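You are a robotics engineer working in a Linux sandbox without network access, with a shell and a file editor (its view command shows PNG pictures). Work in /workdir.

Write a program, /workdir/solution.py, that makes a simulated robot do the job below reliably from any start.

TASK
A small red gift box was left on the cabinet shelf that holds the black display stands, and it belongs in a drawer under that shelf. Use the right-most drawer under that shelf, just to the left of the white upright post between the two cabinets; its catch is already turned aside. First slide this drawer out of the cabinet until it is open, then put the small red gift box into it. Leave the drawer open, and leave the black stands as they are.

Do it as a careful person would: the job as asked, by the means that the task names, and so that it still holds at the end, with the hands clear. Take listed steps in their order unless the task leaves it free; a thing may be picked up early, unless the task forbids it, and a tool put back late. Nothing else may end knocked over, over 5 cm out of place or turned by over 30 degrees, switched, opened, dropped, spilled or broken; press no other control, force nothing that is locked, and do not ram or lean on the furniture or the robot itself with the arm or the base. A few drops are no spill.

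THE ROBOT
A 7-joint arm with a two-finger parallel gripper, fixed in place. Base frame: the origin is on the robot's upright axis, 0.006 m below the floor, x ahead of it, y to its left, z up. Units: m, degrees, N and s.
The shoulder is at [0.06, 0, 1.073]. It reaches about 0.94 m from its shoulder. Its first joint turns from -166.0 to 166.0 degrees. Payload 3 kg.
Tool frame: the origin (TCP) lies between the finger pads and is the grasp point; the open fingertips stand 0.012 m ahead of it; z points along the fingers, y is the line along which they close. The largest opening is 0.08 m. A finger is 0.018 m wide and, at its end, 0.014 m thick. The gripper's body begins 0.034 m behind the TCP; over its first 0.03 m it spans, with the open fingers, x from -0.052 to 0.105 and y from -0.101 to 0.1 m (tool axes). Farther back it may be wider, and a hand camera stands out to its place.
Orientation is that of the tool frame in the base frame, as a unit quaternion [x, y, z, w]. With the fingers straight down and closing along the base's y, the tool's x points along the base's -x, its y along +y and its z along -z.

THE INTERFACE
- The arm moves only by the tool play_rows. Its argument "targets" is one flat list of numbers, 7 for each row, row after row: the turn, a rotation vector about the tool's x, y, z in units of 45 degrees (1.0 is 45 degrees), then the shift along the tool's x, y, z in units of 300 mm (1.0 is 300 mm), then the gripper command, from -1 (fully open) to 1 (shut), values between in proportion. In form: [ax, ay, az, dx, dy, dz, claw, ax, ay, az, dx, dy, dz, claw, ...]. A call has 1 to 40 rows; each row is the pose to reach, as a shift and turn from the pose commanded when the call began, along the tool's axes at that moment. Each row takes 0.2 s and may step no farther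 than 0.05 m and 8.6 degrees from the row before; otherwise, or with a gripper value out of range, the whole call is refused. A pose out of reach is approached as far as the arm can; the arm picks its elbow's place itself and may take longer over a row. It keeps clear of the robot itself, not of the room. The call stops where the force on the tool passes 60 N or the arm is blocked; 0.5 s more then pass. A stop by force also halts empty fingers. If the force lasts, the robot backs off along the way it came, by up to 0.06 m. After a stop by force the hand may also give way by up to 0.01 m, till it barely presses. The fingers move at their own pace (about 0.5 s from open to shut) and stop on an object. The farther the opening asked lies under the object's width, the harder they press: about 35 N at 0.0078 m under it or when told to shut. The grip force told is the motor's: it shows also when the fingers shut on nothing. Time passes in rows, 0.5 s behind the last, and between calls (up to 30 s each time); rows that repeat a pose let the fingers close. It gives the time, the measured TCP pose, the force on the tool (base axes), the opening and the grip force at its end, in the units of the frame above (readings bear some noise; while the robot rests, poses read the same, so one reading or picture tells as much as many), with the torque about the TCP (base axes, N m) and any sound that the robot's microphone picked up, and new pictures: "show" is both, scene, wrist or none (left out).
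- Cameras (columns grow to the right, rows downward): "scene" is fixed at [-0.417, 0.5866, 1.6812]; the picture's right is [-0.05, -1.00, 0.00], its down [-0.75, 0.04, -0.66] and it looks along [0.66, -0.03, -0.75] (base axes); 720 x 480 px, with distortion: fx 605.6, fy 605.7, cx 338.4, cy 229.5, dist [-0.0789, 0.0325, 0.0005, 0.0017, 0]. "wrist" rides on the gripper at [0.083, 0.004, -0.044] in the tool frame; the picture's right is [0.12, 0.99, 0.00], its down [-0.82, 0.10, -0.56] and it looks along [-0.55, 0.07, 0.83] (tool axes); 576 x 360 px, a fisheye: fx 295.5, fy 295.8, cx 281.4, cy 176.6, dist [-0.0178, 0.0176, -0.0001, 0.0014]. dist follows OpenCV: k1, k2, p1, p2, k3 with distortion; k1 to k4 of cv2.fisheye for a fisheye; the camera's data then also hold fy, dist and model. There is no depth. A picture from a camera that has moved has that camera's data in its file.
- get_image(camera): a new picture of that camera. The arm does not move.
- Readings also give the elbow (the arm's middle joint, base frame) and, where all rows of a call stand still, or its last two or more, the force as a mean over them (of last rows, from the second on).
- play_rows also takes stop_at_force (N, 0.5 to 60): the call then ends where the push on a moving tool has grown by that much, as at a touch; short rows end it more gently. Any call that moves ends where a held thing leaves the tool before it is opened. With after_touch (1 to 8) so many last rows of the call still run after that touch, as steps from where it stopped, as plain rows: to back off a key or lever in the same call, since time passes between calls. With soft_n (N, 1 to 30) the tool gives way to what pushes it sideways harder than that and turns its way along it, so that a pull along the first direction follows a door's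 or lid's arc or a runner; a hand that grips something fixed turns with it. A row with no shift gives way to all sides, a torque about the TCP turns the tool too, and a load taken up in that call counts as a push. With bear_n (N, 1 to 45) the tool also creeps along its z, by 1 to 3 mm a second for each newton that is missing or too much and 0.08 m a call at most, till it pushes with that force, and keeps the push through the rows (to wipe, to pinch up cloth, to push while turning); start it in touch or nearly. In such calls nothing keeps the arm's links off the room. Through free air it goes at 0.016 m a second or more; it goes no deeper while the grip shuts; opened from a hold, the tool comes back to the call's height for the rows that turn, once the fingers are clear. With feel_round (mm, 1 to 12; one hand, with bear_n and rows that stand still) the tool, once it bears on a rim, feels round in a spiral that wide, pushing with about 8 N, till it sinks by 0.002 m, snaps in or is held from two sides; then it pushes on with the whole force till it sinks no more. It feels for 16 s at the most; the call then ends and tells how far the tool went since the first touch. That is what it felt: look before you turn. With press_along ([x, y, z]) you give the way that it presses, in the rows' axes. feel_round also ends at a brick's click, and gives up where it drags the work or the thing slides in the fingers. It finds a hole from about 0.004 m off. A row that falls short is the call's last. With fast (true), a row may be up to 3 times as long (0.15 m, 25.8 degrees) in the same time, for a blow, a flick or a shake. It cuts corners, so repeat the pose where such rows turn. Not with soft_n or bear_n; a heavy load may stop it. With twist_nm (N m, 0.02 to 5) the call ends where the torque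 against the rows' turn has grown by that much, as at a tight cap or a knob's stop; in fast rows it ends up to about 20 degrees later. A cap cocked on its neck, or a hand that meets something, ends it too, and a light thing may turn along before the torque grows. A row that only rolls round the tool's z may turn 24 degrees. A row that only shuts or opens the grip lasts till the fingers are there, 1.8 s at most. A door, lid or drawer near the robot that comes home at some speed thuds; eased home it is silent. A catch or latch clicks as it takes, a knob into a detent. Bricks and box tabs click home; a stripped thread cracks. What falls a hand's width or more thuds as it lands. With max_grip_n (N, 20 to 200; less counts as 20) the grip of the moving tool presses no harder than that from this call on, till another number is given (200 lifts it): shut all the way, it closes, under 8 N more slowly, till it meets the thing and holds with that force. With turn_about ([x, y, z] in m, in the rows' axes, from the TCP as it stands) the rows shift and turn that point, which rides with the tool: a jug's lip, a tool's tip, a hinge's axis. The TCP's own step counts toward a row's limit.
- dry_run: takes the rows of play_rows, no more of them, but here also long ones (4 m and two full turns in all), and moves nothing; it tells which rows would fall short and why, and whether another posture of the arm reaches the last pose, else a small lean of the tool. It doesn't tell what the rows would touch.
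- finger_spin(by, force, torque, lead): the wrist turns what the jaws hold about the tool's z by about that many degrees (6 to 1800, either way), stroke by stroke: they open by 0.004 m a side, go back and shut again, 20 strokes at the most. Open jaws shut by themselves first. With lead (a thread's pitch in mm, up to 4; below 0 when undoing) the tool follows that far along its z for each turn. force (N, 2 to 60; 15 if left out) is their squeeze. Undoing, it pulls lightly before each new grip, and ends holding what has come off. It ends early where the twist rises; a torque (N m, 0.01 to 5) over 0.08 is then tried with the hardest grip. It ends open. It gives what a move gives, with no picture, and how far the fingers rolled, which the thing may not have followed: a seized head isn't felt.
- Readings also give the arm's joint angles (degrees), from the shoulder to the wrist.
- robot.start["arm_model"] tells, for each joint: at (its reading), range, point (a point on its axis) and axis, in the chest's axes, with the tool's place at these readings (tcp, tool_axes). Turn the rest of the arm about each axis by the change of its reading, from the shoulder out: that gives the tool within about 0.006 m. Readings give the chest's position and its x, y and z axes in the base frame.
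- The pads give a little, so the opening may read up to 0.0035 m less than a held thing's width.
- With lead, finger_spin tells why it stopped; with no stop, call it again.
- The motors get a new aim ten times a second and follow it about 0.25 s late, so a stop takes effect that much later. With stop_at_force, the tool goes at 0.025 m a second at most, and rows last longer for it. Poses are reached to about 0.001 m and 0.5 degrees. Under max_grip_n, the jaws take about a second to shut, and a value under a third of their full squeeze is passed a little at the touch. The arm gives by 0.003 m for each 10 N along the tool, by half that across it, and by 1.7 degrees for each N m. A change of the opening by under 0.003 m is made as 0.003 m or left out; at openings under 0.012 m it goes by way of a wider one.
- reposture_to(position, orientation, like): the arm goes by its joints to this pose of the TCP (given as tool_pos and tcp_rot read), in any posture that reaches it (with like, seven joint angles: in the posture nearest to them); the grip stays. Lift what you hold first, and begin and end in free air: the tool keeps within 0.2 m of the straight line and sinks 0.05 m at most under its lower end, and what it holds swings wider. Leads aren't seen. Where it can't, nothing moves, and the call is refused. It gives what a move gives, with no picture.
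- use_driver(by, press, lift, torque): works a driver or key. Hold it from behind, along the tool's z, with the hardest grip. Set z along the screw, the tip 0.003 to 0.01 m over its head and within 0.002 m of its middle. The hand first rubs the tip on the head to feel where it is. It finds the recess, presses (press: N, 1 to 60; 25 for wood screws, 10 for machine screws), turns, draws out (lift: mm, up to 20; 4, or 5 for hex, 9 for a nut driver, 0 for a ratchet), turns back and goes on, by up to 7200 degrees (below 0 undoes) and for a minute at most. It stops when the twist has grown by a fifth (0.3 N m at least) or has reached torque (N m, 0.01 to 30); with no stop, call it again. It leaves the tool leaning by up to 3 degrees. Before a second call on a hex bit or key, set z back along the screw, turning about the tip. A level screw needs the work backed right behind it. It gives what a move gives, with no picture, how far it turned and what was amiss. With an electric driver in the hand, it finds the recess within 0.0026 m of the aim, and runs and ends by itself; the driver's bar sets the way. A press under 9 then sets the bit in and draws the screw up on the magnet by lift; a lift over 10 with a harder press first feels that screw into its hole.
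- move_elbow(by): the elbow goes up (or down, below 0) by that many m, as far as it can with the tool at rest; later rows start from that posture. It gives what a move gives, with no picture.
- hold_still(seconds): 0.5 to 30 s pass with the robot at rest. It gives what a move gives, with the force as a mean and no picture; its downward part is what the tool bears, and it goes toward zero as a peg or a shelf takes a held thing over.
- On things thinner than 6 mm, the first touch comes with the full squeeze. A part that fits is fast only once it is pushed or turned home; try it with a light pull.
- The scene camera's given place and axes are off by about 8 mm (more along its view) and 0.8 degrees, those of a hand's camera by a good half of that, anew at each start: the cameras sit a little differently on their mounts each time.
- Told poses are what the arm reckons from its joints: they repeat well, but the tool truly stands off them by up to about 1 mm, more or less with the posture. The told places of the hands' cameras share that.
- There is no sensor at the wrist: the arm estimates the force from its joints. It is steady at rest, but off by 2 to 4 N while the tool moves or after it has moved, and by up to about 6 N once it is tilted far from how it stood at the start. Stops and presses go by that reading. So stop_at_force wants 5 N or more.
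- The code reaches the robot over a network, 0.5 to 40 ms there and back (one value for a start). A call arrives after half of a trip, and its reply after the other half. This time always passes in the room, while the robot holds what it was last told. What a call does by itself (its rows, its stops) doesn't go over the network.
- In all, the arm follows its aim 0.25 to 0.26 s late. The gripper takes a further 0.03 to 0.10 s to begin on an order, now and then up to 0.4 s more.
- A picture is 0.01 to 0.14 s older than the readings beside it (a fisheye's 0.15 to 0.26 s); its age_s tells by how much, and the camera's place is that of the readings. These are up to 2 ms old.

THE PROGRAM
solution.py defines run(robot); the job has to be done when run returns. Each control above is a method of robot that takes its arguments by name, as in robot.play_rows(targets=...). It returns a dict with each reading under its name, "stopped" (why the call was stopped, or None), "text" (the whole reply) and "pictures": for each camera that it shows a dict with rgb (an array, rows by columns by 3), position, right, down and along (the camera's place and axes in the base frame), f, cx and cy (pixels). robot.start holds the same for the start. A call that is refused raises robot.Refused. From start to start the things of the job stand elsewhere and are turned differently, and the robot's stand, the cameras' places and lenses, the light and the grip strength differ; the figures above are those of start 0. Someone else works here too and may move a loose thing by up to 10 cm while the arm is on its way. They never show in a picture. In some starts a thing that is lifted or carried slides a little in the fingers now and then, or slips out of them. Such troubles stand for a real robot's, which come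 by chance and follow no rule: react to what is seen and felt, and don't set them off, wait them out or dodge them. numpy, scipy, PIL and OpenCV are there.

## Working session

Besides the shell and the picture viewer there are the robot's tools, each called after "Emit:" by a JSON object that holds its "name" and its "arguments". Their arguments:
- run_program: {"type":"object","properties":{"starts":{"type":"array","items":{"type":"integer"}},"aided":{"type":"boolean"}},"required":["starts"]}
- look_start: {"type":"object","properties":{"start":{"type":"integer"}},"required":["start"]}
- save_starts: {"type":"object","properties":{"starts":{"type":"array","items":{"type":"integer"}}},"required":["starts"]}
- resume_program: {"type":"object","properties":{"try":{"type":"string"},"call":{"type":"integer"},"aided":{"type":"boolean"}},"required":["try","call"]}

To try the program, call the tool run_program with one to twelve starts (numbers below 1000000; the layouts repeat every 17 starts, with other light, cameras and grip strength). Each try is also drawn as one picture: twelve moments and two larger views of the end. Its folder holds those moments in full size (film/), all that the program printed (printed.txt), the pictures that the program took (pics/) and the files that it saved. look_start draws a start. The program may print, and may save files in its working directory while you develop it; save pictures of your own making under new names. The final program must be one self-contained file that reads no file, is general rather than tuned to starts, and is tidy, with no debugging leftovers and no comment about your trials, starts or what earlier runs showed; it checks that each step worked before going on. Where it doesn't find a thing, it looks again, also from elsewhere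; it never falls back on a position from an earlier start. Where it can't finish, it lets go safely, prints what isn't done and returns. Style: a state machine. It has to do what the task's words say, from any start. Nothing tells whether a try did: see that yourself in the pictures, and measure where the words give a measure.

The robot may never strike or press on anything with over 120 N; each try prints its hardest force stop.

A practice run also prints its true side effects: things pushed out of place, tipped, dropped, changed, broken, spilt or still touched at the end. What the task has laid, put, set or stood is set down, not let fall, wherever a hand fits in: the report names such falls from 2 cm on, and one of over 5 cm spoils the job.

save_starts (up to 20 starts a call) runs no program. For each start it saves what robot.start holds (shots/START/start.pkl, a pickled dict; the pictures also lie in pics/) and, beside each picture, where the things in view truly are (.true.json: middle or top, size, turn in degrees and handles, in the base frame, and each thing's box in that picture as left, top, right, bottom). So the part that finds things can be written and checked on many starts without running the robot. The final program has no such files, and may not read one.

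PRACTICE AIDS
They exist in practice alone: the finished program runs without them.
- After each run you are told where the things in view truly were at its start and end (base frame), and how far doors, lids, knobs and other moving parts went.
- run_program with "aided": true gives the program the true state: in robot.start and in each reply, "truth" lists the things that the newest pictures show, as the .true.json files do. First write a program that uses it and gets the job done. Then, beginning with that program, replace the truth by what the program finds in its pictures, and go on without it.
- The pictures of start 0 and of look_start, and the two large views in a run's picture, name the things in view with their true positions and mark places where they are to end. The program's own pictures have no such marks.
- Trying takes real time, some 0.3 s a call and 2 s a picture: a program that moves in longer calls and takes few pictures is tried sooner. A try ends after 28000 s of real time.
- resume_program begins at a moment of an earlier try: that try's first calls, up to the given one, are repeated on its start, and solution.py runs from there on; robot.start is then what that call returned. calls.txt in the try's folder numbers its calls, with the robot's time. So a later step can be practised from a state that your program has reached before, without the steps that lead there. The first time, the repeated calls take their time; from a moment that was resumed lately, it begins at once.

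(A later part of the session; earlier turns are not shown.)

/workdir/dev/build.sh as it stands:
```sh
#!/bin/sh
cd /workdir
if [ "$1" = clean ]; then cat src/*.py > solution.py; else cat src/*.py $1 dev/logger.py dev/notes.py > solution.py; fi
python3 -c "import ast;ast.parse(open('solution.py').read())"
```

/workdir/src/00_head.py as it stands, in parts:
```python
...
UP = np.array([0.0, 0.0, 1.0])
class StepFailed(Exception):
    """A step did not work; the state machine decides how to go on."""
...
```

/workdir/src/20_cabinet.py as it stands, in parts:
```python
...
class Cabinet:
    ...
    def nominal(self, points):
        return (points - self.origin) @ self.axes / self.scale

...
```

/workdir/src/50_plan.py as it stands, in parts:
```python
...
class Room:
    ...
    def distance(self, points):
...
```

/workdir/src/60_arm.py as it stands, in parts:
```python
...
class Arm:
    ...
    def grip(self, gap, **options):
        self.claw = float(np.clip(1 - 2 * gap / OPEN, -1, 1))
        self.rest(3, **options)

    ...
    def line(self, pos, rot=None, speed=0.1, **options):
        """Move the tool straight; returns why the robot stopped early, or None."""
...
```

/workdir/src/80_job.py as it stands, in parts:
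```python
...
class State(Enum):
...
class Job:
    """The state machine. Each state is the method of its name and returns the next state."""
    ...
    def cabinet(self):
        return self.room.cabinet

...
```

```bash
cd /workdir && cat src/50_plan.py src/60_arm.py
```

```text
# ----------------------------------------------------------------------------- planning

OPEN = 0.08
HANDLE_GAP = 0.04
APPROACH, LIFT = 0.08, 0.035
LINK_MARGIN, HAND_MARGIN, TRANSIT_EXTRA = 0.02, 0.015, 0.01
JOINT_WEIGHTS = np.array([1, 1, 1, 1, 0.5, 0.5, 0.25])


@dataclass
class Room:
    """What is known to be in the way."""
    cabinet: Cabinet = None
    box: Box = None
    on_shelf: cKDTree = None
    in_tray: cKDTree = None
    doubt: float = 0.0
    assumed: tuple = WHOLE_SHELF

    def distance(self, points):
        nearest = np.full(points.shape[:-1], 0.15)
        if self.cabinet:
            blocks = [*self.cabinet.blocks(), *self.assumed]
            nearest = block_distance(self.cabinet.nominal(points), blocks) * self.cabinet.scale
        if self.box:
            nearest = np.minimum(nearest, self.box.distance(points))
        for things in (self.on_shelf, self.in_tray):
            if things is not None:
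                nearest = np.minimum(nearest, things.query(points, distance_upper_bound=0.12)[0])
        return nearest - self.doubt

    def around(self, pos, rot, spheres):
        """Least room left around spheres that ride on the tool, for poses of any shape."""
        centres = pos[..., None, :] + spheres[:, :3] @ np.swapaxes(rot, -1, -2)
        return (self.distance(centres) - spheres[:, 3]).min(-1)


def hand_spheres(gap):
    return np.vstack([HAND_SPHERES, finger_spheres(gap)])


def tightness(room):
    """Cost of passing something this closely; infinite where it would touch."""
    return np.where(room > 0.001, 6 * np.exp(-np.maximum(room, 0) / 0.007), np.inf)


def subdivide(pos, rot, parts):
    """Poses along the straight legs between waypoints, shaped (candidates, waypoints, ...)."""
    positions, rotations = [pos[:, 0]], [rot[:, 0]]
    for k in range(pos.shape[1] - 1):
        swing = Rotation.from_matrix(rot[:, k + 1] @ rot[:, k].transpose(0, 2, 1)).as_rotvec()
        for t in np.arange(1, parts + 1) / parts:
            positions.append(pos[:, k] + t * (pos[:, k + 1] - pos[:, k]))
            rotations.append(Rotation.from_rotvec(t * swing).as_matrix() @ rot[:, k])
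    return np.stack(positions, 1), np.stack(rotations, 1)


class Planner:
    """Finds postures and joint routes that keep the arm off the room and off itself."""

    def __init__(self, model, room):
        self.model, self.room = model, room
        self.random = np.random.default_rng(0)

    def link_room(self, q):
        """The links' clearances beyond the margin: from the room, the robot's stand and its trunk."""
        m = self.model
        pos, rot, links = m.body(q)
        hand = pos[:, None] + HAND_SPHERES[:, :3] @ rot.transpose(0, 2, 1)
        centres = np.concatenate([links, hand], 1)
        radii = np.r_[m.radii, HAND_SPHERES[:, 3]]
        outer, far = (np.r_[part, np.ones(len(HAND_SPHERES), bool)] for part in (~m.trunk, m.wrist))
        apart = np.linalg.norm(centres[:, far, None] - links[:, None, m.trunk], axis=-1)
        return np.stack([
            (self.room.distance(links[:, ~m.trunk]) - m.radii[~m.trunk]).min(1),
            *((block_distance(centres[:, outer], [block]) - radii[outer]).min(1)
              for block in ROBOT_BLOCKS),
            (apart - radii[far, None] - m.radii[m.trunk]).min((1, 2))], 1) - LINK_MARGIN

    def choose(self, pos, rot, cost, q_now, seeds=10):
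        """Pick the best of the candidate tool paths that the arm can follow.

        Returns its poses and its first posture. With one seed the path has to
        begin from the present posture, and half the usual margins will do.
        """
        for k, posture in self.followable(pos, rot, cost, q_now, seeds):
            return list(zip(pos[k], rot[k])), posture
        raise StepFailed("the arm has no free way there")

    def followable(self, pos, rot, cost, q_now, seeds=10, batch=40):
        """The index and first posture of each path that the arm can follow, good ones first."""
        order = np.argsort(cost)[:np.isfinite(cost).sum()]
        for first in range(0, min(len(order), 10 * batch), batch):
            picks = np.repeat(order[first:first + batch], seeds)
            q = self._seeds(pos[picks, 0])
            q[::seeds] = q_now
            q_first, effort = self._follow(*subdivide(pos[picks], rot[picks], 4), q, min(seeds / 2, 1))
            total = cost[picks] + effort + 0.25 * np.linalg.norm(q_first - q_now, axis=1)
            while np.isfinite(total).any():
                best = np.argmin(total)
                yield picks[best], q_first[best]
                total[picks == picks[best]] = np.inf

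    def _seeds(self, targets):
        spread = self.random.uniform(-1, 1, (len(targets), 7)) * [50, 30, 50, 20, 140, 45, 150]
        q = np.radians([0, 10, 0, 120, 0, 55, -45] + spread)
        away = targets - self.model.shoulder
        q[:, 0] += np.arctan2(away[:, 1], away[:, 0])
        return q

    def _follow(self, pos, rot, seeds, margins):
        """First postures of the paths, and a cost that is infinite where one cannot be followed."""
        m = self.model
        q_first, arrived = m.solve(pos[:, 0], rot[:, 0], seeds, 40)
        alive = np.flatnonzero(arrived)
        q, worst = q_first[alive], np.zeros(len(alive))
        for k in range(pos.shape[1]):
            if not len(alive):
                break
            before = q
            q, arrived = m.solve(pos[alive, k], rot[alive, k], before, 10)
            jump = np.degrees(np.abs(q - before)[:, :6].max(1))
            joints, links = m.joint_room(q), self.link_room(q).min(1)
            worst = np.maximum(worst, 3 * np.exp(-joints / 12) + np.exp(-np.maximum(links, -0.1) / 0.02)
                               + (jump / 25) ** 2 + 0.4 * q[:, 2] ** 2)
            good = arrived & (jump < 30) & (joints > 8 * margins) & (links > LINK_MARGIN * (margins - 1))
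            alive, q, worst = alive[good], q[good], worst[good]
        effort = np.full(len(pos), np.inf)
        effort[alive] = worst
        return q_first, effort

    def clearances(self, q, spheres):
        """The links' clearances, and the hand's from the room, beyond their margins."""
        pos, rot, _ = self.model.body(q)
        return np.c_[self.link_room(q), self.room.around(pos, rot, spheres) - HAND_MARGIN]

    def way_into_the_open(self, q, spheres):
        """The short straight shift of the tool that frees a cramped arm best."""
        pos, rot, _ = self.model.body(q[None])
        shifts = 0.06 * unit(grid(*[(-1, -0.4, 0, 0.4, 1)] * 3))
        q, cost = np.tile(q, (len(shifts), 1)), 0
        for t in (0.15, 0.3, 0.5, 0.75, 1):
            q, arrived = self.model.solve(pos + t * shifts, rot, q)
            cost += np.where(arrived, np.exp(-self.clearances(q, spheres) / 0.015).sum(1), np.inf)
        return shifts[np.argmin(cost)]

    def route(self, q_from, q_to, spheres):
        """Postures that lead to q_to along straight lines in joint space."""
        def advance(a, b):
            """The farthest free posture on the way from a to b: b itself if all is free."""
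            q = np.linspace(a, b, int(np.abs(b - a).max() / 0.03) + 2)
            from_ends = np.linalg.norm(q[:, None] - ends, axis=-1, keepdims=True)
            needed = np.minimum((end_room - 0.005 + 0.03 * from_ends).min(1), TRANSIT_EXTRA)
            blocked = (self.clearances(q, spheres) < needed).any(1)
            return q[int(0.8 * np.argmax(blocked))] if blocked.any() else b

        def shortened(corners):
            """The route with its corners cut, in reverse order."""
            ahead = [q for a, b in zip(corners, corners[1:]) for q in np.linspace(a, b, 4)[1:]]
            kept = corners[:1]
            while ahead:
                skip = next((k for k in range(len(ahead) - 1, 0, -1)
                             if advance(kept[-1], ahead[k]) is ahead[k]), 0)
                kept.append(ahead[skip])
                ahead = ahead[skip + 1:]
            return kept[::-1]

        def length(corners):
            return np.linalg.norm(np.diff(corners, axis=0) * JOINT_WEIGHTS, axis=1).sum()

        ends = np.array([q_from, q_to])
        end_room = self.clearances(ends, spheres)
        return min((shortened(shortened(self._connect(q_from, q_to, advance))) for _ in range(3)),
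                   key=length)[1:]

    def _connect(self, q_from, q_to, advance):
        """RRT-Connect. It aims by turns close to its trees and within slowly widening bounds."""
        def grow(tree, aim):
            tips = np.array([path[-1] for path in tree])
            path = tree[np.argmin(np.linalg.norm((tips - aim) * JOINT_WEIGHTS, axis=1))]
            tree.append(path + [advance(path[-1], aim)])
            return tree[-1][-1]

        trees, tip = [[[q_from]], [[q_to]]], q_to
        for attempt in range(3000):
            tree, slack = trees[attempt % 2], min(0.2 + attempt / 150, 1.6)
            if grow(tree, tip) is tip:
                return trees[0][-1] + trees[1][-1][-2::-1]
            low, high = np.minimum(q_from, q_to) - slack, np.maximum(q_from, q_to) + slack
            if attempt % 4 > 1:
                node = tree[self.random.integers(len(tree))][-1]
                low, high = node - 0.2 / JOINT_WEIGHTS, node + 0.2 / JOINT_WEIGHTS
            aim = self.random.uniform(low, high)
            tip = grow(tree, np.clip(aim, self.model.low + 0.15, self.model.high - 0.15))
        raise StepFailed("no free route between two postures")


def view_paths(room, eye, target, sweep, camera_pos, camera_axes):
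    """Paths that aim the wrist camera at a target from about that eye, then shift it by sweep."""
    paths = []
    for roll, *shift in grid((0, -25, 25, -60, 60), *[(0, -0.05, 0.05)] * 2, (0, 0.05, 0.1)):
        along = unit(target - eye - shift)
        right = unit(np.cross(UP, along))
        rot = np.c_[right, np.cross(along, right), along] @ turn("z", roll) @ camera_axes
        pos = eye + shift - rot @ camera_pos
        paths.append(([pos, pos + sweep], [rot, rot], abs(roll) / 60 + 20 * np.linalg.norm(shift)))
    pos, rot, cost = columns(paths)
    clear = room.around(*subdivide(pos, rot, 4), hand_spheres(OPEN)).min(1)
    return pos, rot, cost + tightness(clear - 0.02)


def handle_pulls(room):
    """Paths (before the handle, at it, pulled out) that pinch the bar from above and below."""
    cabinet = room.cabinet
    stops = [end for end in (TRAVEL, 0.19, 0.16, 0.13, 0.11) if end > cabinet.opening + 0.005]
    options = grid(range(-40, 41, 10), (0, 6, 12), (-90, 90), stops)
    rot = np.array([cabinet.axes @ tool_axes(*option[:3]) for option in options])
    grip = np.tile(cabinet.in_drawer((0, 0, 0)), (len(rot), 1))
    end = cabinet.at(-options[:, 3:] * (1, 0, 0))
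    pos = np.stack([grip - 0.06 * rot[:, :, 2], grip, end, end - 0.028 * cabinet.axes[:, 0]], 1)
    cost = 0.5 * tightness(room.around(grip, rot, hand_spheres(HANDLE_GAP)))
    cost += (options[:, 0] / 50) ** 2 + np.where(options[:, 3] < TRAVEL, 8 - 25 * options[:, 3], 0)
    return pos, np.repeat(rot[:, None], 4, 1), cost


def front_pulls(room):
    """Paths (above, behind the front panel, pulled out) that draw the drawer with shut fingers."""
    cabinet = room.cabinet
    options = grid((-0.04, 0, 0.04), (80, 90), (0, 180))
    rot = np.array([cabinet.axes @ tool_axes(0, pitch, roll) for _, pitch, roll in options])
    behind = cabinet.in_drawer([(FRONT_BACK_X + 0.026, y, FRONT_TOP - 0.004) for y in options[:, 0]])
    end = behind - (TRAVEL - cabinet.opening + 0.02) * cabinet.scale * cabinet.axes[:, 0]
    pos = np.stack([behind + 0.07 * UP, behind, end, end + 0.07 * UP], 1)
    cost = tightness(room.around(behind, rot, hand_spheres(0.02))) + 5 * np.abs(options[:, 0])
    return pos, np.repeat(rot[:, None], 4, 1), cost


def box_grips(room, gap, cramped):
    """Paths (before the box, at it) to a grip from above on two opposite faces.

    Where it is cramped, the jaws may come less deep and turned about the box's long axis.
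    """
    skews, depths = (range(-24, 25, 8), (0.020, 0.014, 0.009)) if cramped else ((0,), (0.020,))
    box = room.box
    up, height = box.upright()
    grips = []
    for k, sign, skew in itertools.product(range(3), (1, -1), skews):
        across = sign * box.axes[:, k]
        if abs(across @ up) > 0.5 or box.size[k] > gap:
            continue
        askew = Rotation.from_rotvec(np.radians(skew) * box.axes[:, box.size.argmax()]).as_matrix()
        for lean, depth in grid(range(-55, 56, 5), depths):
            along = Rotation.from_rotvec(np.radians(lean) * across).apply(-up)
            grips.append((box.centre + (height / 2 - depth) * askew @ up,
                          askew @ np.c_[np.cross(across, along), across, along],
                          ((depths[0] - depth) / 0.004) ** 2 + 0.15 * abs(skew)))
    pos, rot, cost = columns(grips)
    way, way_rot = np.stack([pos - APPROACH * rot[:, :, 2], pos], 1), np.stack([rot, rot], 1)
    others = replace(room, box=None).around(*subdivide(way, way_rot, 5), hand_spheres(gap)).min(1)
    itself = Room(box=box).around(pos, rot, hand_spheres(gap))
    camera_on_top = rot[:, 2, 0] > 0
    return way, way_rot, cost + tightness(others) + 0.1 * tightness(itself) + 0.5 * camera_on_top


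def set_downs(room, pos, rot, held, spots, haste):
    """Tool poses that rest a held box on one of the spots, with their costs, the best first.

    Haste favours a short way there. A box that hangs askew may keep a little of its tilt.
    Only where the hand does not fit in so deep, the poses lie as little higher as it needs.
    """
    seen = replace(room, assumed=())
    spots = spots[seen.distance(spots + 0.03 * UP) > held.size.min() / 2 + 0.003]
    up, height = held.moved(pos, rot).upright()
    righting = Rotation.align_vectors(UP, up)[0].as_rotvec(degrees=True)
    spins, tilts = grid(range(-120, 121, 10), range(0, min(int(np.linalg.norm(righting)), 12) + 1, 6)).T
    swings = (Rotation.from_rotvec(spins[:, None] * UP, degrees=True)
              * Rotation.from_rotvec(righting - tilts[:, None] * unit(righting), degrees=True))
    end_rot = swings.as_matrix() @ rot
    end = spots[:, None] + height / 2 * UP - end_rot @ held.centre
    box_cost = tightness(seen.around(end + 0.025 * UP, end_rot, box_spheres(held))) + tilts / 2
    box_cost += haste * (np.abs(spins) / 30 + np.linalg.norm((end - pos)[..., :2], axis=-1) / 0.05)
    for rise in (0, 0.015, 0.03, 0.042):
        hand_room = room.around(end + rise * UP, end_rot, hand_spheres(0.07))
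        cost = box_cost + tightness(hand_room) + 400 * rise
        if np.isfinite(cost).any():
            return [(end[cost[:, k].argmin(), k] + rise * UP, end_rot[k], cost[:, k].min())
                    for k in np.argsort(cost.min(0))]
    raise StepFailed("there is no room to set the box down")


def ways_into_drawer(room, pos, rot, held, count):
    """Paths for a held box: up, off the stands, aside, out, over a bare spot of the floor and down."""
    cabinet, room, box = room.cabinet, replace(room, box=None), held.moved(pos, rot)
    floor = grid(np.arange(0.09, 0.225, 0.01), np.arange(-0.08, 0.085, 0.01), (TRAY_FLOOR,))
    ends = set_downs(room, pos, rot, held, cabinet.in_drawer(floor), 0.1)[:count]
    x, y, z = cabinet.nominal(box.centre)
    bottom = cabinet.nominal(box.at(CORNERS))[:, 2].min()
    ground = SHELF_Z if x > -0.04 and z > SHELF_Z else TRAY_FLOOR
    off, out = min(0, SHELF_STRIP_X - x), min(0, -0.045 - x)
    paths = []
    for clearance, share in grid((LIFT, 2 * LIFT, LIFT / 3), (1.0, 0.5, 0.0)):
        up, aside = max(0, ground + clearance - bottom), share * (np.clip(y, -0.07, 0.07) - y)
        shifts = np.array([(0, 0, up), (off, 0, up), (off, aside, up), (out, aside, up)])
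        corners = pos + cabinet.scale * shifts @ cabinet.axes.T
        penalty = (clearance > LIFT) + 4 * (clearance < LIFT) - share
        for spot, spot_rot, spot_cost in ends:
            paths.append(([pos, *corners, np.r_[spot[:2], corners[0, 2]], spot],
                          [rot] * 5 + [spot_rot] * 2, spot_cost + penalty))
    return with_load(room, held, paths)


def ways_onto_shelf(room, pos, rot, held):
    """Paths for a held box: up if it has to travel, over the shelf's front strip and down."""
    cabinet, room, box = room.cabinet, replace(room, box=None), held.moved(pos, rot)
    x, y, _ = cabinet.nominal(box.centre)
    strip = grid((SHELF_STRIP_X,), np.arange(-0.08, 0.23, 0.02), (SHELF_Z,))
    spots = cabinet.at(np.vstack([strip, (max(x, 0.035), y, SHELF_Z)]))
    paths = []
    for spot, spot_rot, cost in set_downs(room, pos, rot, held, spots, 2.0):
        level = max(pos[2], spot[2] + min(np.linalg.norm((spot - pos)[:2]), LIFT))
        paths.append(([pos, np.r_[pos[:2], level], np.r_[spot[:2], level], spot],
                      [rot] * 2 + [spot_rot] * 2, cost))
    return with_load(room, held, paths)


def with_load(room, held, paths):
    """The paths, with the cost of what hand and box pass between lifting and setting down."""
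    way, way_rot, cost = columns(paths)
    fine, fine_rot = subdivide(way[:, 1:], way_rot[:, 1:], 4)
    hand = room.around(fine[:, :-1], fine_rot[:, :-1], hand_spheres(0.055)).min(1)
    fine[..., 2] = np.maximum(fine[..., 2], fine[:, -1:, 2] + 0.025)
    load = replace(room, assumed=()).around(fine, fine_rot, box_spheres(held)).min(1)
    return way, way_rot, cost + 0.5 * tightness(np.minimum(hand, load))


def pick_and_place(planner, q_now, gap, cramped):
    """Paths from before a grip on the box, through the grip, to its place in the drawer."""
    room, paths = planner.room, []
    grips = box_grips(room, gap, cramped)
    for k, _ in itertools.islice(planner.followable(*grips, q_now), 24):
        (before, pos), (rot, _), grip_cost = (part[k] for part in grips)
        with suppress(StepFailed):
            carries = ways_into_drawer(room, pos, rot, room.box.seen_from(pos, rot), 3)
            paths += [([before, *way], [rot, *way_rot], grip_cost + cost)
                      for way, way_rot, cost in zip(*carries)]
    if not paths:
        raise StepFailed("the hand has no room to take the box and set it down")
    return columns(paths)


def box_spheres(held):
    """Points on a held box, as spheres of no size in tool axes."""
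    points = held.at(grid(*[(-0.5, 0, 0.5)] * 3))
    return np.c_[points, np.zeros(len(points))]


# ------------------------------------------------------------------------------- motion

class Arm:
    """The robot's controls in terms of base-frame poses, with its latest readings."""

    ROW_S, ROW_DEGREES, MAX_ROWS = 0.2, 5.0, 40

    def __init__(self, robot, planner):
        self.robot, self.planner = robot, planner
        self._read(robot.start)
        self.claw = 1 - 2 * min(self.gap / OPEN, 1)

    def _read(self, reply):
        self.pos = np.array(reply["tool_pos"])
        self.rot = Rotation.from_quat(reply["tcp_rot"]).as_matrix()
        self.q = np.radians(reply["joint angles"])
        self.gap, self.squeeze = reply["finger_gap"], reply["gripper_force"]
        return reply

    def _rows(self, swing, shift, fractions, **options):
        targets = [float(value) for t in fractions
                   for value in (*(t * swing / 45), *(t * shift / 0.3), self.claw)]
        return self._read(self.robot.play_rows(targets=targets, **options))

    def rest(self, rows=1, **options):
        return self._rows(np.zeros(3), np.zeros(3), [0] * rows, **options)

    def grip(self, gap, **options):
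        self.claw = float(np.clip(1 - 2 * gap / OPEN, -1, 1))
        self.rest(3, **options)

    def picture(self, camera="wrist"):
        """A picture taken at rest, so that it agrees with the readings."""
        return View.of(self.rest(show=camera), camera)

    def line(self, pos, rot=None, speed=0.1, **options):
        """Move the tool straight; returns why the robot stopped early, or None."""
        rot = self.rot if rot is None else rot
        for _ in range(4):
            shift = self.rot.T @ (pos - self.pos)
            swing = Rotation.from_matrix(self.rot.T @ rot).as_rotvec(degrees=True)
            rows = int(max(np.linalg.norm(shift) / (speed * self.ROW_S),
                           np.linalg.norm(swing) / self.ROW_DEGREES)) + 1
            fractions = np.arange(1, rows + 1)[:self.MAX_ROWS] / rows
            stopped = self._rows(swing, shift, fractions, **options)["stopped"]
            if stopped or rows <= self.MAX_ROWS:
                return stopped
        return "the tool does not arrive"

    def free_line(self, pos, rot=None, speed=0.1, **options):
        """A straight move on which nothing should be met."""
        stopped = self.line(pos, rot, speed, **options)
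        if stopped:
            raise StepFailed(f"a move was stopped: {stopped}")

    def travel(self, q_goal):
        """Go to a posture with an empty hand; where the arm strays from its route, plan anew."""
        goal, goal_rot, _ = self.planner.model.body(q_goal[None])
        for _ in range(5):
            if self.planner.link_room(self.q[None]).min() < -0.5 * LINK_MARGIN:
                self.ease_off()
            for corner in self.planner.route(self.q, q_goal, hand_spheres(self.gap)):
                if not self._reposture(corner):
                    break
            if self.is_at(goal[0], goal_rot[0], 0.012):
                return
        raise StepFailed("the arm does not follow its route")

    def ease_off(self):
        """Move gently away from what is close, if anything is."""
        spheres = hand_spheres(self.gap)
        if self.planner.clearances(self.q[None], spheres).min() < TRANSIT_EXTRA:
            shift = self.planner.way_into_the_open(self.q, spheres)
            self.line(self.pos + shift, speed=0.025, stop_at_force=10)

    def is_at(self, pos, rot, tolerance):
        return np.linalg.norm(pos - self.pos) < tolerance and np.allclose(rot, self.rot, atol=0.04)

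    def _reposture(self, q, splits=3):
        """Move straight in joint space, by halves if need be; tells whether the links arrived."""
        model = self.planner.model
        if np.abs(q - self.q).max() < np.radians(70):
            pos, rot, links = model.body(q[None])
            with suppress(self.robot.Refused):
                reply = self._read(self.robot.reposture_to(
                    position=pos[0].tolist(), like=np.degrees(q).tolist(),
                    orientation=Rotation.from_matrix(rot[0]).as_quat().tolist()))
                if reply["stopped"]:
                    raise StepFailed(f"a move was stopped: {reply['stopped']}")
                return np.linalg.norm(model.body(self.q[None])[2] - links, axis=-1).max() < 0.04
        return (splits > 0 and self._reposture((self.q + q) / 2, splits - 1)
                and self._reposture(q, splits - 1))
```

```bash
cd /workdir && cat src/7*.py; cat dev/logger.py dev/notes.py dev/x_skew.py dev/x_topple.py
```

```text
# ------------------------------------------------------------------ finding the cabinet

# Light-to-dark edges of the cabinet: two ends, the step onto the dark side, the side from
# which the edge can be seen, and the number of points to test.
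FRONT, ABOVE = (-1, 0, 0), (0, 0, 1)
EDGES = [
    # lower and upper edge of the black rail, on the short and on the long cabinet
    ((0.0167, -0.13, 0.0772), (0.0167, 0.70, 0.0772), (0, 0, 0.018), FRONT, 30),
    ((0.0294, -0.13, 0.1174), (0.0294, 0.50, 0.1174), (-0.012, 0, -0.008), ABOVE, 24),
    ((0.0167, -0.23, 0.0772), (0.0167, -0.6, 0.0772), (0, 0, 0.018), FRONT, 10),
    ((0.0294, -0.23, 0.1174), (0.0294, -0.6, 0.1174), (-0.012, 0, -0.008), ABOVE, 10),
    # the ends of both rails at the white post, and the black strip on the post
    ((0.0162, -0.1396, 0.084), (0.0162, -0.1396, 0.111), (0, 0.02, 0), FRONT, 8),
    ((0.0261, -0.2129, 0.084), (0.0261, -0.2129, 0.111), (0, -0.03, 0), FRONT, 4),
    ((0.0240, -0.1915, -0.045), (0.0240, -0.1915, 0.3), (0, -0.005, 0), FRONT, 10),
    ((0.0240, -0.1996, -0.045), (0.0240, -0.1996, 0.3), (0, 0.005, 0), FRONT, 10),
    # black dividers between the drawers
    ((0.0250, 0.1377, -0.055), (0.0250, 0.1377, 0.05), (0, 0.010, 0), FRONT, 10),
    ((0.0273, 0.1564, -0.055), (0.0273, 0.1564, 0.05), (0, -0.010, 0), FRONT, 10),
    ((0.0257, 0.4336, -0.055), (0.0257, 0.4336, 0.05), (0, 0.010, 0), FRONT, 6),
    ((0.0263, 0.4504, -0.055), (0.0263, 0.4504, 0.05), (0, -0.010, 0), FRONT, 6),
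    # the board under the drawers
    ((0.0270, -0.13, -0.0838), (0.0270, 0.50, -0.0838), (0, 0, -0.012), FRONT, 14)]
EDGE_OF = np.repeat(np.arange(len(EDGES)), [edge[4] for edge in EDGES])
EDGE_POINTS = np.vstack([np.linspace(a, b, count) for a, b, _, _, count in EDGES])
EDGE_ALONG = unit([np.subtract(b, a) for a, b, *_ in EDGES])[EDGE_OF]
EDGE_DARK, EDGE_FACING = (np.array([edge[k] for edge in EDGES])[EDGE_OF] for k in (2, 3))

# How far the cameras may sit from their told place (m) and axes (radians).
MOUNT_DOUBT = {"wrist": np.array([0.004, 0.004, 0.007, 0.007, 0.007, 0.007]),
               "scene": np.array([0.007, 0.007, 0.012, 0.012, 0.012, 0.012])}


def contrast(view, poses, points, dark):
    """How well edges stand out, for cabinet poses given as rows (yaw, depth, side, scale)."""
    yaw, depth, side, scale = poses.T[..., None].astype(np.float32)
    cos, sin = np.cos(np.radians(yaw)), np.sin(np.radians(yaw))
    levels, shown = [], True
    for x, y, z in ((points - dark).T, (points + dark).T):
        x, y, z = depth + scale * x, side + scale * y, scale * (HANDLE_HEIGHT + z)
        pixels = view.project(np.stack([cos * x - sin * y, sin * x + cos * y, z], -1))
        levels.append(np.log(sample(view.light, pixels) + 10))
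        shown = shown & view.shows(pixels)
    return ((np.clip((levels[0] - levels[1]) / 0.7, -1, 1) - 0.2) * shown).sum(1)


def cabinet_guesses(view):
    """Search one picture for the cabinet, wherever it stands within the arm's reach."""
    rail = np.vstack([grid((a[0],), np.linspace(-0.8, 0.9, 24), (a[2],)) for a, *_ in EDGES[:2]])
    rail_dark = np.repeat([edge[2] for edge in EDGES[:2]], 24, 0)
    sides = grid((0,), (0,), np.arange(-0.8, 0.8, 0.007), (0,))
    guesses = []
    for scale in np.linspace(0.91, 1.09, 7):
        fronts = grid(range(0, 360, 2), np.arange(0.3, 0.95, 0.012), (0,), (scale,))
        fronts = fronts[np.argsort(-contrast(view, fronts, rail, rail_dark))[:12]]
        poses = (fronts[:, None] + sides).reshape(-1, 4)
        score = contrast(view, poses, EDGE_POINTS, EDGE_DARK)
        for _ in range(3):
            yaw, depth, side, _ = poses[np.argmax(score)]
            origin = turn("z", yaw) @ (depth, side, scale * HANDLE_HEIGHT)
            guesses.append((score.max(), Cabinet(origin, yaw, scale)))
            score[np.abs(poses[:, 2] - side) < 0.04] = -np.inf
    return [cabinet for _, cabinet in sorted(guesses, key=lambda guess: -guess[0])[:12]]


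def search_cabinet(views):
    fits = [fit_cabinet(guess, views) for view in views for guess in cabinet_guesses(view)]
    return max(fits, key=lambda fit: fit.merit)


@dataclass
class Fit:
    """A fitted thing, with the edge points in sight and those matched in each picture."""
    thing: object
    in_sight: list
    matches: list
    mounts: dict = None

    @property
    def agreement(self):
        return sum(self.matches) / (sum(self.in_sight) + 3)

    @property
    def newest_agreement(self):
        return self.matches[-1] / (self.in_sight[-1] + 3)

    @property
    def merit(self):
        return sum(self.matches) * self.agreement


def fit_cabinet(guess, views):
    """Fit the cabinet and the cameras' mounting errors to the edges in uncorrected pictures."""
    def unpack(x):
        cabinet = replace(guess, origin=guess.origin + 0.05 * x[:3], yaw=guess.yaw + 5 * x[3],
                          scale=guess.scale + 0.05 * x[4])
        return cabinet, {"wrist": x[5:11] * MOUNT_DOUBT["wrist"],
                         "scene": x[11:] * MOUNT_DOUBT["scene"]}

    def pixels(x):
        cabinet, mounts = unpack(x)
        return [view.remounted(mounts[view.camera]).project(cabinet.at(EDGE_POINTS[faces]))
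                for view, faces in zip(views, facing)]

    def misses(x):
        return np.concatenate([trace.misses(p) for trace, p in zip(traces, pixels(x))])

    def priors(x):
        cabinet, _ = unpack(x)
        return np.r_[x, (cabinet.origin[2] - cabinet.scale * HANDLE_HEIGHT) / 0.008]

    facing = [(unit(guess.nominal(view.position) - EDGE_POINTS) * EDGE_FACING).sum(1) > 0.1
              for view in views]
    x = np.zeros(17)
    for reach in (0.03, 0.022, 0.015, 0.01, 0.006, 0.004):
        cabinet, mounts = unpack(x)
        traces = [view.remounted(mounts[view.camera]).trace(
            view.light, cabinet.at(EDGE_POINTS[faces]), EDGE_ALONG[faces] @ cabinet.axes.T,
            EDGE_DARK[faces] @ cabinet.axes.T, reach) for view, faces in zip(views, facing)]
        x = robust_step(misses, priors, x, 150 * reach)
    cabinet, mounts = unpack(x)
    return Fit(cabinet, [trace.in_sight for trace in traces],
               [trace.matches(p, 1.0) for trace, p in zip(traces, pixels(x))], mounts)


def drawer_opening(cabinet, views):
    """How far the drawer is out, from the white top of its front against its dark inside."""
    openings = np.arange(0, TRAVEL + 0.02, 0.001)
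    out = openings[:, None, None] * (1, 0, 0)
    rim = grid((FRONT_BACK_X,), np.linspace(-0.11, 0.11, 23), (FRONT_TOP,)) - out
    drop = 0
    for view in views:
        white, dark = (view.project(cabinet.at(rim + (step, 0, 0))) for step in (-0.0015, 0.0015))
        whiteness = view.rgb.min(2).astype(np.float32)
        drop += ((sample(whiteness, white) - sample(whiteness, dark))
                 * view.shows(white) * view.shows(2 * dark - white)).sum(1)
    if openings[np.argmax(drop)] > 0.035:
        return openings[np.argmax(drop)]

    # The top lies under the rail: take the depth at which the front's stains coincide.
    front = grid((FRONT_X,), np.arange(-0.125, 0.125, 0.0015), np.arange(-0.035, 0.04, 0.0015))
    beside_handle, stains = front[np.abs(front[:, 1]) > 0.055], []
    for view in views:
        pixels = view.project(cabinet.at(beside_handle - out[:40]))
        specks = np.clip(1 - view.light / (cv2.GaussianBlur(view.light, (0, 0), 2) + 1), 0, 0.15)
        seen = sample(specks, pixels) * view.shows(pixels)
        stains.append(unit(seen - seen.mean(1, keepdims=True)))
    return openings[np.argmax(sum((a * b).sum(1) for a, b in itertools.combinations(stains, 2)))]


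# ---------------------------------------------------------------------- finding the box

def outline(box, eye):
    """Points on the box's silhouette as fractions of its size, with their edges' axes."""
    seen_from = (eye - box.centre) @ box.axes / box.size
    points, along = [], []
    for k, a, b in BOX_EDGES:
        if (seen_from[k - 2] / a > 1) != (seen_from[k - 1] / b > 1):
            for t in np.linspace(-0.42, 0.42, int(box.size[k] / 0.005)):
                points.append(np.roll((t, a, b), k))
                along.append(np.eye(3)[k])
    return np.reshape(points, (-1, 3)), np.reshape(along, (-1, 3))


def fit_box(guess, views, shift=0.02, swing=0.3, size=0.0):
    """Fit the box to red outlines. The doubts (m, radians, share) may be given per box axis."""
    def unpack(x):
        return Box(guess.centre + guess.axes @ (shift * x[:3]),
                   guess.axes @ Rotation.from_rotvec(swing * x[3:6]).as_matrix(),
                   guess.size * np.exp(size * np.clip(x[6:], -5, 5)))

    def pixels(x):
        box = unpack(x)
        return [view.project(box.at(points)) for view, (points, _) in zip(views, outlines)]

    def misses(x):
        return np.concatenate([trace.misses(p) for trace, p in zip(traces, pixels(x))])

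    x = np.zeros(9)
    for reach in (0.02, 0.014, 0.009, 0.006, 0.004, 0.004):
        box = unpack(x)
        outlines = [outline(box, view.position) for view in views]
        traces = [view.trace(view.redness, box.at(points), along @ box.axes.T,
                             (points * (1 - along)) @ box.axes.T, reach)
                  for view, (points, along) in zip(views, outlines)]
        x = robust_step(misses, lambda x: x, x, 250 * reach)
    return Fit(unpack(x), [trace.in_sight for trace in traces],
               [trace.matches(p, 1.5) for trace, p in zip(traces, pixels(x))])


def red_places(views, places):
    """Middles of the lumps among the places that look red in all pictures, reddest first."""
    seen = [(view, view.project(places)) for view in views]
    shown = np.array([view.shows(pixels) for view, pixels in seen])
    red = np.where(shown, [sample(view.redness, pixels) for view, pixels in seen], 255).min(0)
    red[shown.sum(0) < max(2, len(views) / 2)] = 0
    for _ in range(3):
        if red.max() < 70:
            return
        middle = places[np.argmax(red)]
        for _ in range(3):
            near = np.linalg.norm(places - middle, axis=1) < 0.07
            middle = np.average(places[near], axis=0, weights=red[near] ** 6)
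        red[near] = 0
        yield middle


def search_box(cabinet, views, low, high):
    """Fits of a box that rests on any face within a nominal block, the best one first."""
    places = cabinet.at(grid(*(np.arange(a, b, 0.008) for a, b in zip(low, high))))
    fits = [fit_box(Box(middle, turn("z", yaw), np.roll(BOX_SIZE, face) * cabinet.scale),
                    views, swing=np.array([0.1, 0.1, 0.4]), size=0.03)
            for middle in red_places(views, places) for face in range(3) for yaw in range(0, 180, 30)]
    return [fit for fit in sorted(fits, key=lambda fit: -fit.merit) if fit.agreement > 0.55
            and np.allclose(np.sort(fit.thing.size), BOX_SIZE * cabinet.scale, rtol=0.15)
            and block_distance(cabinet.nominal(fit.thing.centre), [(low, high)]) < 0]


# ------------------------------------------------------- watching the box in the fingers

CLOSING = np.array([0.0, 1.0, 0.0])


class Hold:
    """A box in the fingers. Boxes and views are in tool axes here.

    So close up, the camera's small errors put the box off its place in the picture.
    Its look is therefore followed apart, and only the changes are passed on to the box.
    """

    def __init__(self, box, view):
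        normal = box.axes[:, np.argmax(np.abs(box.axes[1]))]
        squaring_up = np.degrees(np.sign(normal[1]) * np.cross(normal, CLOSING))
        guesses = grid(*[(-0.003, 0, 0.003)] * 3, np.linspace(0, 1, 7))
        motion, self.score = best_motion(box, view, np.c_[guesses[:, :3], guesses[:, 3:] * squaring_up])
        self.box, self.look = box, box.moved(*motion)

    def follow(self, view, down):
        """Tell whether the box has slid or swung between the pads, and take that in."""
        guesses = grid(np.arange(-0.003, 0.041, 0.003), np.arange(-0.009, 0.01, 0.003), range(-30, 31, 3))
        shifts = guesses[:, :2] @ [down, np.cross(CLOSING, down)]
        motion, score = best_motion(self.look, view, np.c_[shifts, guesses[:, 2:] * CLOSING])
        unmoved = edge_scores(self.look, view, edge_field(view, 1), np.zeros((1, 6)))[0]
        moved_by = np.linalg.norm(self.look.moved(*motion).at(CORNERS) - self.look.at(CORNERS), axis=1)
        if score < 0.4 * self.score or unmoved > 0.7 * score or moved_by.mean() < 0.006:
            return False
        self.box, self.look = self.box.moved(*motion), self.look.moved(*motion)
        return True

    @property
    def shallow(self):
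        return self.box.distance(np.zeros((1, 3)))[0] > -0.008


def edge_field(view, blur):
    """Edge normals as doubled angles, in which faint edges count nearly as much as strong ones."""
    down, right = np.gradient(np.log(view.smooth + 20), axis=(0, 1))
    doubled = ((right + 1j * down) ** 2).sum(2)
    doubled /= np.abs(doubled) + 1e-4
    return blur * cv2.GaussianBlur(np.dstack([doubled.real, doubled.imag]), (0, 0), blur)


def edge_scores(box, view, field, motions):
    """How well a box's edges lie on the field's after each motion (shift, then rotation vector)."""
    shift, swing = motions[:, :3], Rotation.from_rotvec(motions[:, 3:], degrees=True).as_matrix()
    eye = (view.position @ swing - shift - box.centre) @ box.axes
    score = 0
    for k, a, b in BOX_EDGES:
        points = box.at(np.roll(grid(np.linspace(-0.5, 0.5, 9), (a,), (b,)), k, 1))
        pixels = view.project((points + shift[:, None]) @ swing.transpose(0, 2, 1))
        steps = np.diff(pixels, axis=1) @ (1, 1j)
        normals = sample(field, (pixels[:, 1:] + pixels[:, :-1]) / 2) @ (1, 1j)
        match = -(normals * np.exp(-2j * np.angle(steps))).real - 0.3 * (normals != 0)
        # An edge shows if one of its faces does, and merges with the outline if one is edge-on.
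        less, more = np.sort([2 * side * eye[:, j] - box.size[j] / 2
                              for j, side in ((k - 2, a), (k - 1, b))], 0)
        weight = np.where(less > 0, np.minimum(less / 0.012, 1) ** 2, more > 0)
        score += weight * (match * np.abs(steps)).sum(1)
    return score - 2 * np.linalg.norm(motions[:, 3:], axis=1)


def best_motion(box, view, motions):
    """Refine guessed motions of a box on ever sharper edges; gives the best with its score."""
    random = np.random.default_rng(0)
    score = edge_scores(box, view, edge_field(view, 5), motions)
    for blur, count in ((5, 300), (3.5, 150), (2.5, 80), (1.5, 40), (1, 20)):
        field, motions = edge_field(view, blur), motions[np.argsort(-score)[:count]]
        for _ in range(4):
            jitter = random.normal(0, (2e-4, 1e-4, 2e-4, 0.05, 0.2, 0.05), (8, *motions.shape))
            tries = np.concatenate([[motions], motions + blur * jitter])
            scores = edge_scores(box, view, field, tries.reshape(-1, 6)).reshape(len(tries), -1)
            motions, score = tries[scores.argmax(0), np.arange(len(motions))], scores.max(0)
    shift, swing = motions[np.argmax(score)].reshape(2, 3)
    swing = Rotation.from_rotvec(swing, degrees=True).as_matrix()
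    return (swing @ shift, swing), score.max()


# ----------------------------------------------------------------- finding other things

def stereo_points(left, right, target):
    """Points on the sharp edges that two pictures both show around a target."""
    baseline = right.position - left.position
    across = unit(baseline)
    down = unit(np.cross(target - left.position, across))
    axes = np.array([across, down, np.cross(across, down)])
    focal, span = 230.0, 192
    pixels = np.stack(np.meshgrid(np.arange(-230.0 - span, 230), np.arange(-200.0, 200)), -1)
    offsets, images, shown = [], [], []
    for view in (left, right):
        x, _, z = axes @ (target - view.position)
        offsets.append(np.array([focal * x / z + (span / 2 if view is right else 0), 0]))
        rays = np.dstack([(pixels + offsets[-1]) / focal, np.ones(pixels.shape[:2])]) @ axes
        seen = view.project(view.position + rays)
        shown.append(cv2.erode(view.shows(seen).astype(np.uint8), np.ones((7, 7))))
        images.append(sample(cv2.GaussianBlur(view.rgb, (0, 0), 0.8), seen))
    matcher = cv2.StereoSGBM_create(0, span, 5, 400, 2400, disp12MaxDiff=1, uniquenessRatio=15,
                                    speckleWindowSize=120, speckleRange=2, mode=cv2.STEREO_SGBM_MODE_HH)
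    shift = matcher.compute(*images) / 16
    disparity = shift + offsets[0][0] - offsets[1][0]
    sharp = np.abs(cv2.Sobel(np.log(images[0] + np.float32(20)), -1, 1, 0)).max(2) > 0.3
    good = (shift > 0) & (disparity > 8) & sharp & (shown[0] > 0)
    rays = np.c_[pixels[good] + offsets[0], np.full(good.sum(), focal)] @ axes
    return left.position + rays * np.linalg.norm(baseline) / disparity[good, None]


def things_on_shelf(cabinet, box, views):
    """Points on whatever else stands on the shelf, from pictures taken along a line."""
    clouds = []
    for left, right in zip(views, views[1:]):
        points = stereo_points(left, right, box.centre + 0.04 * UP)
        nominal = cabinet.nominal(points)
        inside = ((nominal > (0.025, -0.13, SHELF_Z + 0.015)) & (nominal < (0.28, 0.3, 0.38))).all(1)
        clouds.append(points[inside & (box.distance(points) > 0.018)])
    points = np.vstack(clouds)
    votes = sum(cKDTree(cloud).query(points, k=[4])[0][:, 0] < 0.006 for cloud in clouds)
    points = 0.003 * np.unique(np.round(points[votes >= 2] / 0.003), axis=0)
    # What is tall may go on beyond the pictures.
    tall = points[cabinet.nominal(points)[:, 2] > 0.27]
    return np.vstack([points] + [tall + rise * UP for rise in (0.03, 0.06, 0.09)])


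def things_in_tray(cabinet, views):
    """Points over those parts of the drawer's floor that no picture shows as bare wood."""
    def tint(view, points):
        return np.diff(np.log(sample(view.smooth, view.project(points)) + 2))

    def in_sight(view, points):
        return view.shows(view.project(points)) & ~cabinet.hides(points, view.position)

    depths = np.arange(TRAY_X + 0.008, TRAY_BACK_X, 0.006)
    across = np.linspace(0.008 - TRAY_HALF, TRAY_HALF - 0.008, 37)
    floor = cabinet.in_drawer(grid(depths, across, (TRAY_FLOOR,)))
    walls = cabinet.in_drawer(grid(depths, (-TRAY_HALF, TRAY_HALF), (0.015, 0.03)))
    bare = np.zeros(len(floor), bool)
    for view in views:
        if in_sight(view, walls).any():
            wood = np.median(tint(view, walls[in_sight(view, walls)]), 0)
            bare |= in_sight(view, floor) & (np.abs(tint(view, floor) - wood) < (0.12, 0.3)).all(1)
    bare = cv2.medianBlur(bare.reshape(len(depths), -1).astype(np.uint8), 3).ravel() > 0
    return np.vstack([floor[~bare] + cabinet.scale * rise * UP for rise in (0.01, 0.03, 0.05)])



import pickle as _pk, time as _tm
np.set_printoptions(precision=4,suppress=True,linewidth=200)
class _Log:
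    def __init__(s,r): s._r=r; s.start=r.start; s.Refused=r.Refused; s.log=[('start',{},s._slim(r.start))]; s.f=open('trace.txt','w'); s.last=r.start; s.seen={}; s._t(r.start)
    def _slim(s,rep): return {k:v for k,v in rep.items() if k not in('scene','wrist')}
    def _t(s,rep):
        if rep.get('truth'): s.truth=rep['truth']
    def __getattr__(s,n):
        fn=getattr(s._r,n)
        def g(**kw):
            o={k:v for k,v in kw.items() if k not in('targets','position','orientation','like')}
            try: rep=fn(**kw)
            except s.Refused as e: print('REFUSED',n,e,file=s.f); raise
            s.log.append((n,kw,s._slim(rep))); s.last=rep; s._t(rep)
            dq=np.abs(np.array(kw['like'])-rep['joint angles']).max().round(1) if 'like' in kw else len(kw.get('targets',[]))//7
            print(len(s.log)-1,rep.get('clock'),n[:4],dq,o or '',rep.get('tool_pos'),[round(x) for x in rep.get('joint angles',[])],rep.get('ft_force'),rep.get('finger_gap'),rep.get('gripper_force'),rep['stopped'] or '',[l for l in rep['text'].split('\n') if 'sound' in l or 'heard' in l] or '',file=s.f,flush=True)
            return rep
        return g
    def note(s,*a): print('#',*a,file=s.f,flush=True); s.log[-1][2].setdefault('notes',[]).append(a)
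_run=run
def run(robot):
    global LOG
    LOG=_Log(robot)
    try: _run(LOG)
    finally:
        _pk.dump(LOG.log,open('log.pkl','wb')); LOG.note('cpu',_tm.process_time())

def _wrap_state(name):
    fn=getattr(Job,name)
    def g(self,*a,**k):
        LOG.note(name.upper(),'cpu %.1f'%_tm.process_time()); r=fn(self,*a,**k)
        c=self.cabinet
        if name in('measure_cabinet','find_cabinet','pull_handle','check_drawer'): LOG.note('cab',c.origin,round(c.yaw,2),round(c.scale,4),round(c.opening,4),self.mount)
        if name=='find_box':
            LOG.note('box',self.room.box.centre,c.nominal(self.room.box.centre),self.room.box.size,self.room.on_shelf.n)
            _pk.dump((vars(c),vars(self.room.box),self.room.on_shelf.data,self.room.in_tray.data,self.mount,len(LOG.log)),open('room.pkl','wb'))
        return r
    setattr(Job,name,g)
for _s in State:
    if _s is not State.DONE: _wrap_state(_s.name.lower())

_bg=box_grips
def box_grips(room,gap):
    w,r,c=_bg(room,gap); sk=np.degrees(np.arccos(np.clip(np.abs(r[:,0,:,1]@room.box.axes).max(1),0,1)))
    return w,r,np.where(sk>20,c,np.inf)
_fb=Job.find_box
def _f(self):
    r=_fb(self)
    if self.visits[State.FIND_BOX]==1: self.room.box=self.room.box.moved(-0.015*self.cabinet.axes[:,1],np.eye(3))
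    return r
Job.find_box=_f
_gb=Job.grip_box
def _g(self):
    r=_gb(self); print('held',self.held.centre,self.held.axes[1],self.arm.gap); return r
Job.grip_box=_g

# ajar drawer first, then start afresh; later push the box over sideways
_do=Job.draw_out
def _d(self,dist,**o):
    if self.visits[State.PULL_HANDLE]==1: dist=0.02 if self.cabinet.scale<1 else 0.06
    _do(self,dist,**o)
Job.draw_out=_d
_ph=Job.pull_handle
def _p(self):
    r=_ph(self)
    if self.visits[State.PULL_HANDLE]==1:
        self.arm.travel(np.radians(LOG.start['joint angles'])); self.cabinet.opening=0; return State.FIND_CABINET
    return r
Job.pull_handle=_p
_ca=Job.carry
def _c(self):
    if self.visits[State.CARRY]==1:
        a=self.arm; b=self.taken_from; a.grip(a.gap+0.02)
        d=a.rot[:,1]*np.sign(a.rot[:,1]@self.cabinet.axes[:,1])*(-1 if self.cabinet.nominal(b.centre)[1]>.1 else 1)
        a.line(a.pos+0.05*d+0.02*UP,speed=0.03); a.line(a.pos+0.01*d+0.03*UP,speed=0.03); raise StepFailed('toppled on purpose')
    print('held',self.held.centre,self.held.axes[1],self.arm.gap)
    return _ca(self)
Job.carry=_c
```

```bash
cd /workdir && cat > dev/x_back.py <<'EOF'

_gb=Job.grip_box
def _g(self):
    r=_gb(self)
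    if self.visits[State.GRIP_BOX]==1:
        a=self.arm; a.grip(a.gap+0.015); a.line(a.pos+0.017*UP,speed=0.02); a.grip(0); self._skip=0 if self.cabinet.scale<1 else 3
    return r
Job.grip_box=_g
_bs=Job.box_has_slid
def _b(self):
    if getattr(self,'_skip',0) and self.cabinet.nominal(self.arm.pos)[0]>-0.02: return False
    self._skip=0
    r=_bs(self); print('slid',r,self.hold.shallow,self.hold.box.distance(np.zeros((1,3))),self.cabinet.nominal(self.arm.pos)); return r
Job.box_has_slid=_b
_fc=Job.find_cabinet
def _f(self):
    if self.visits[State.FIND_CABINET]==1: raise StepFailed('forced')
    r=_fc(self)
    if self.visits[State.FIND_CABINET]==2: self.room.cabinet=None; raise StepFailed('forced')
    return r
Job.find_cabinet=_f
EOF
sh dev/build.sh dev/x_back.py
```

```text
(no output)
```

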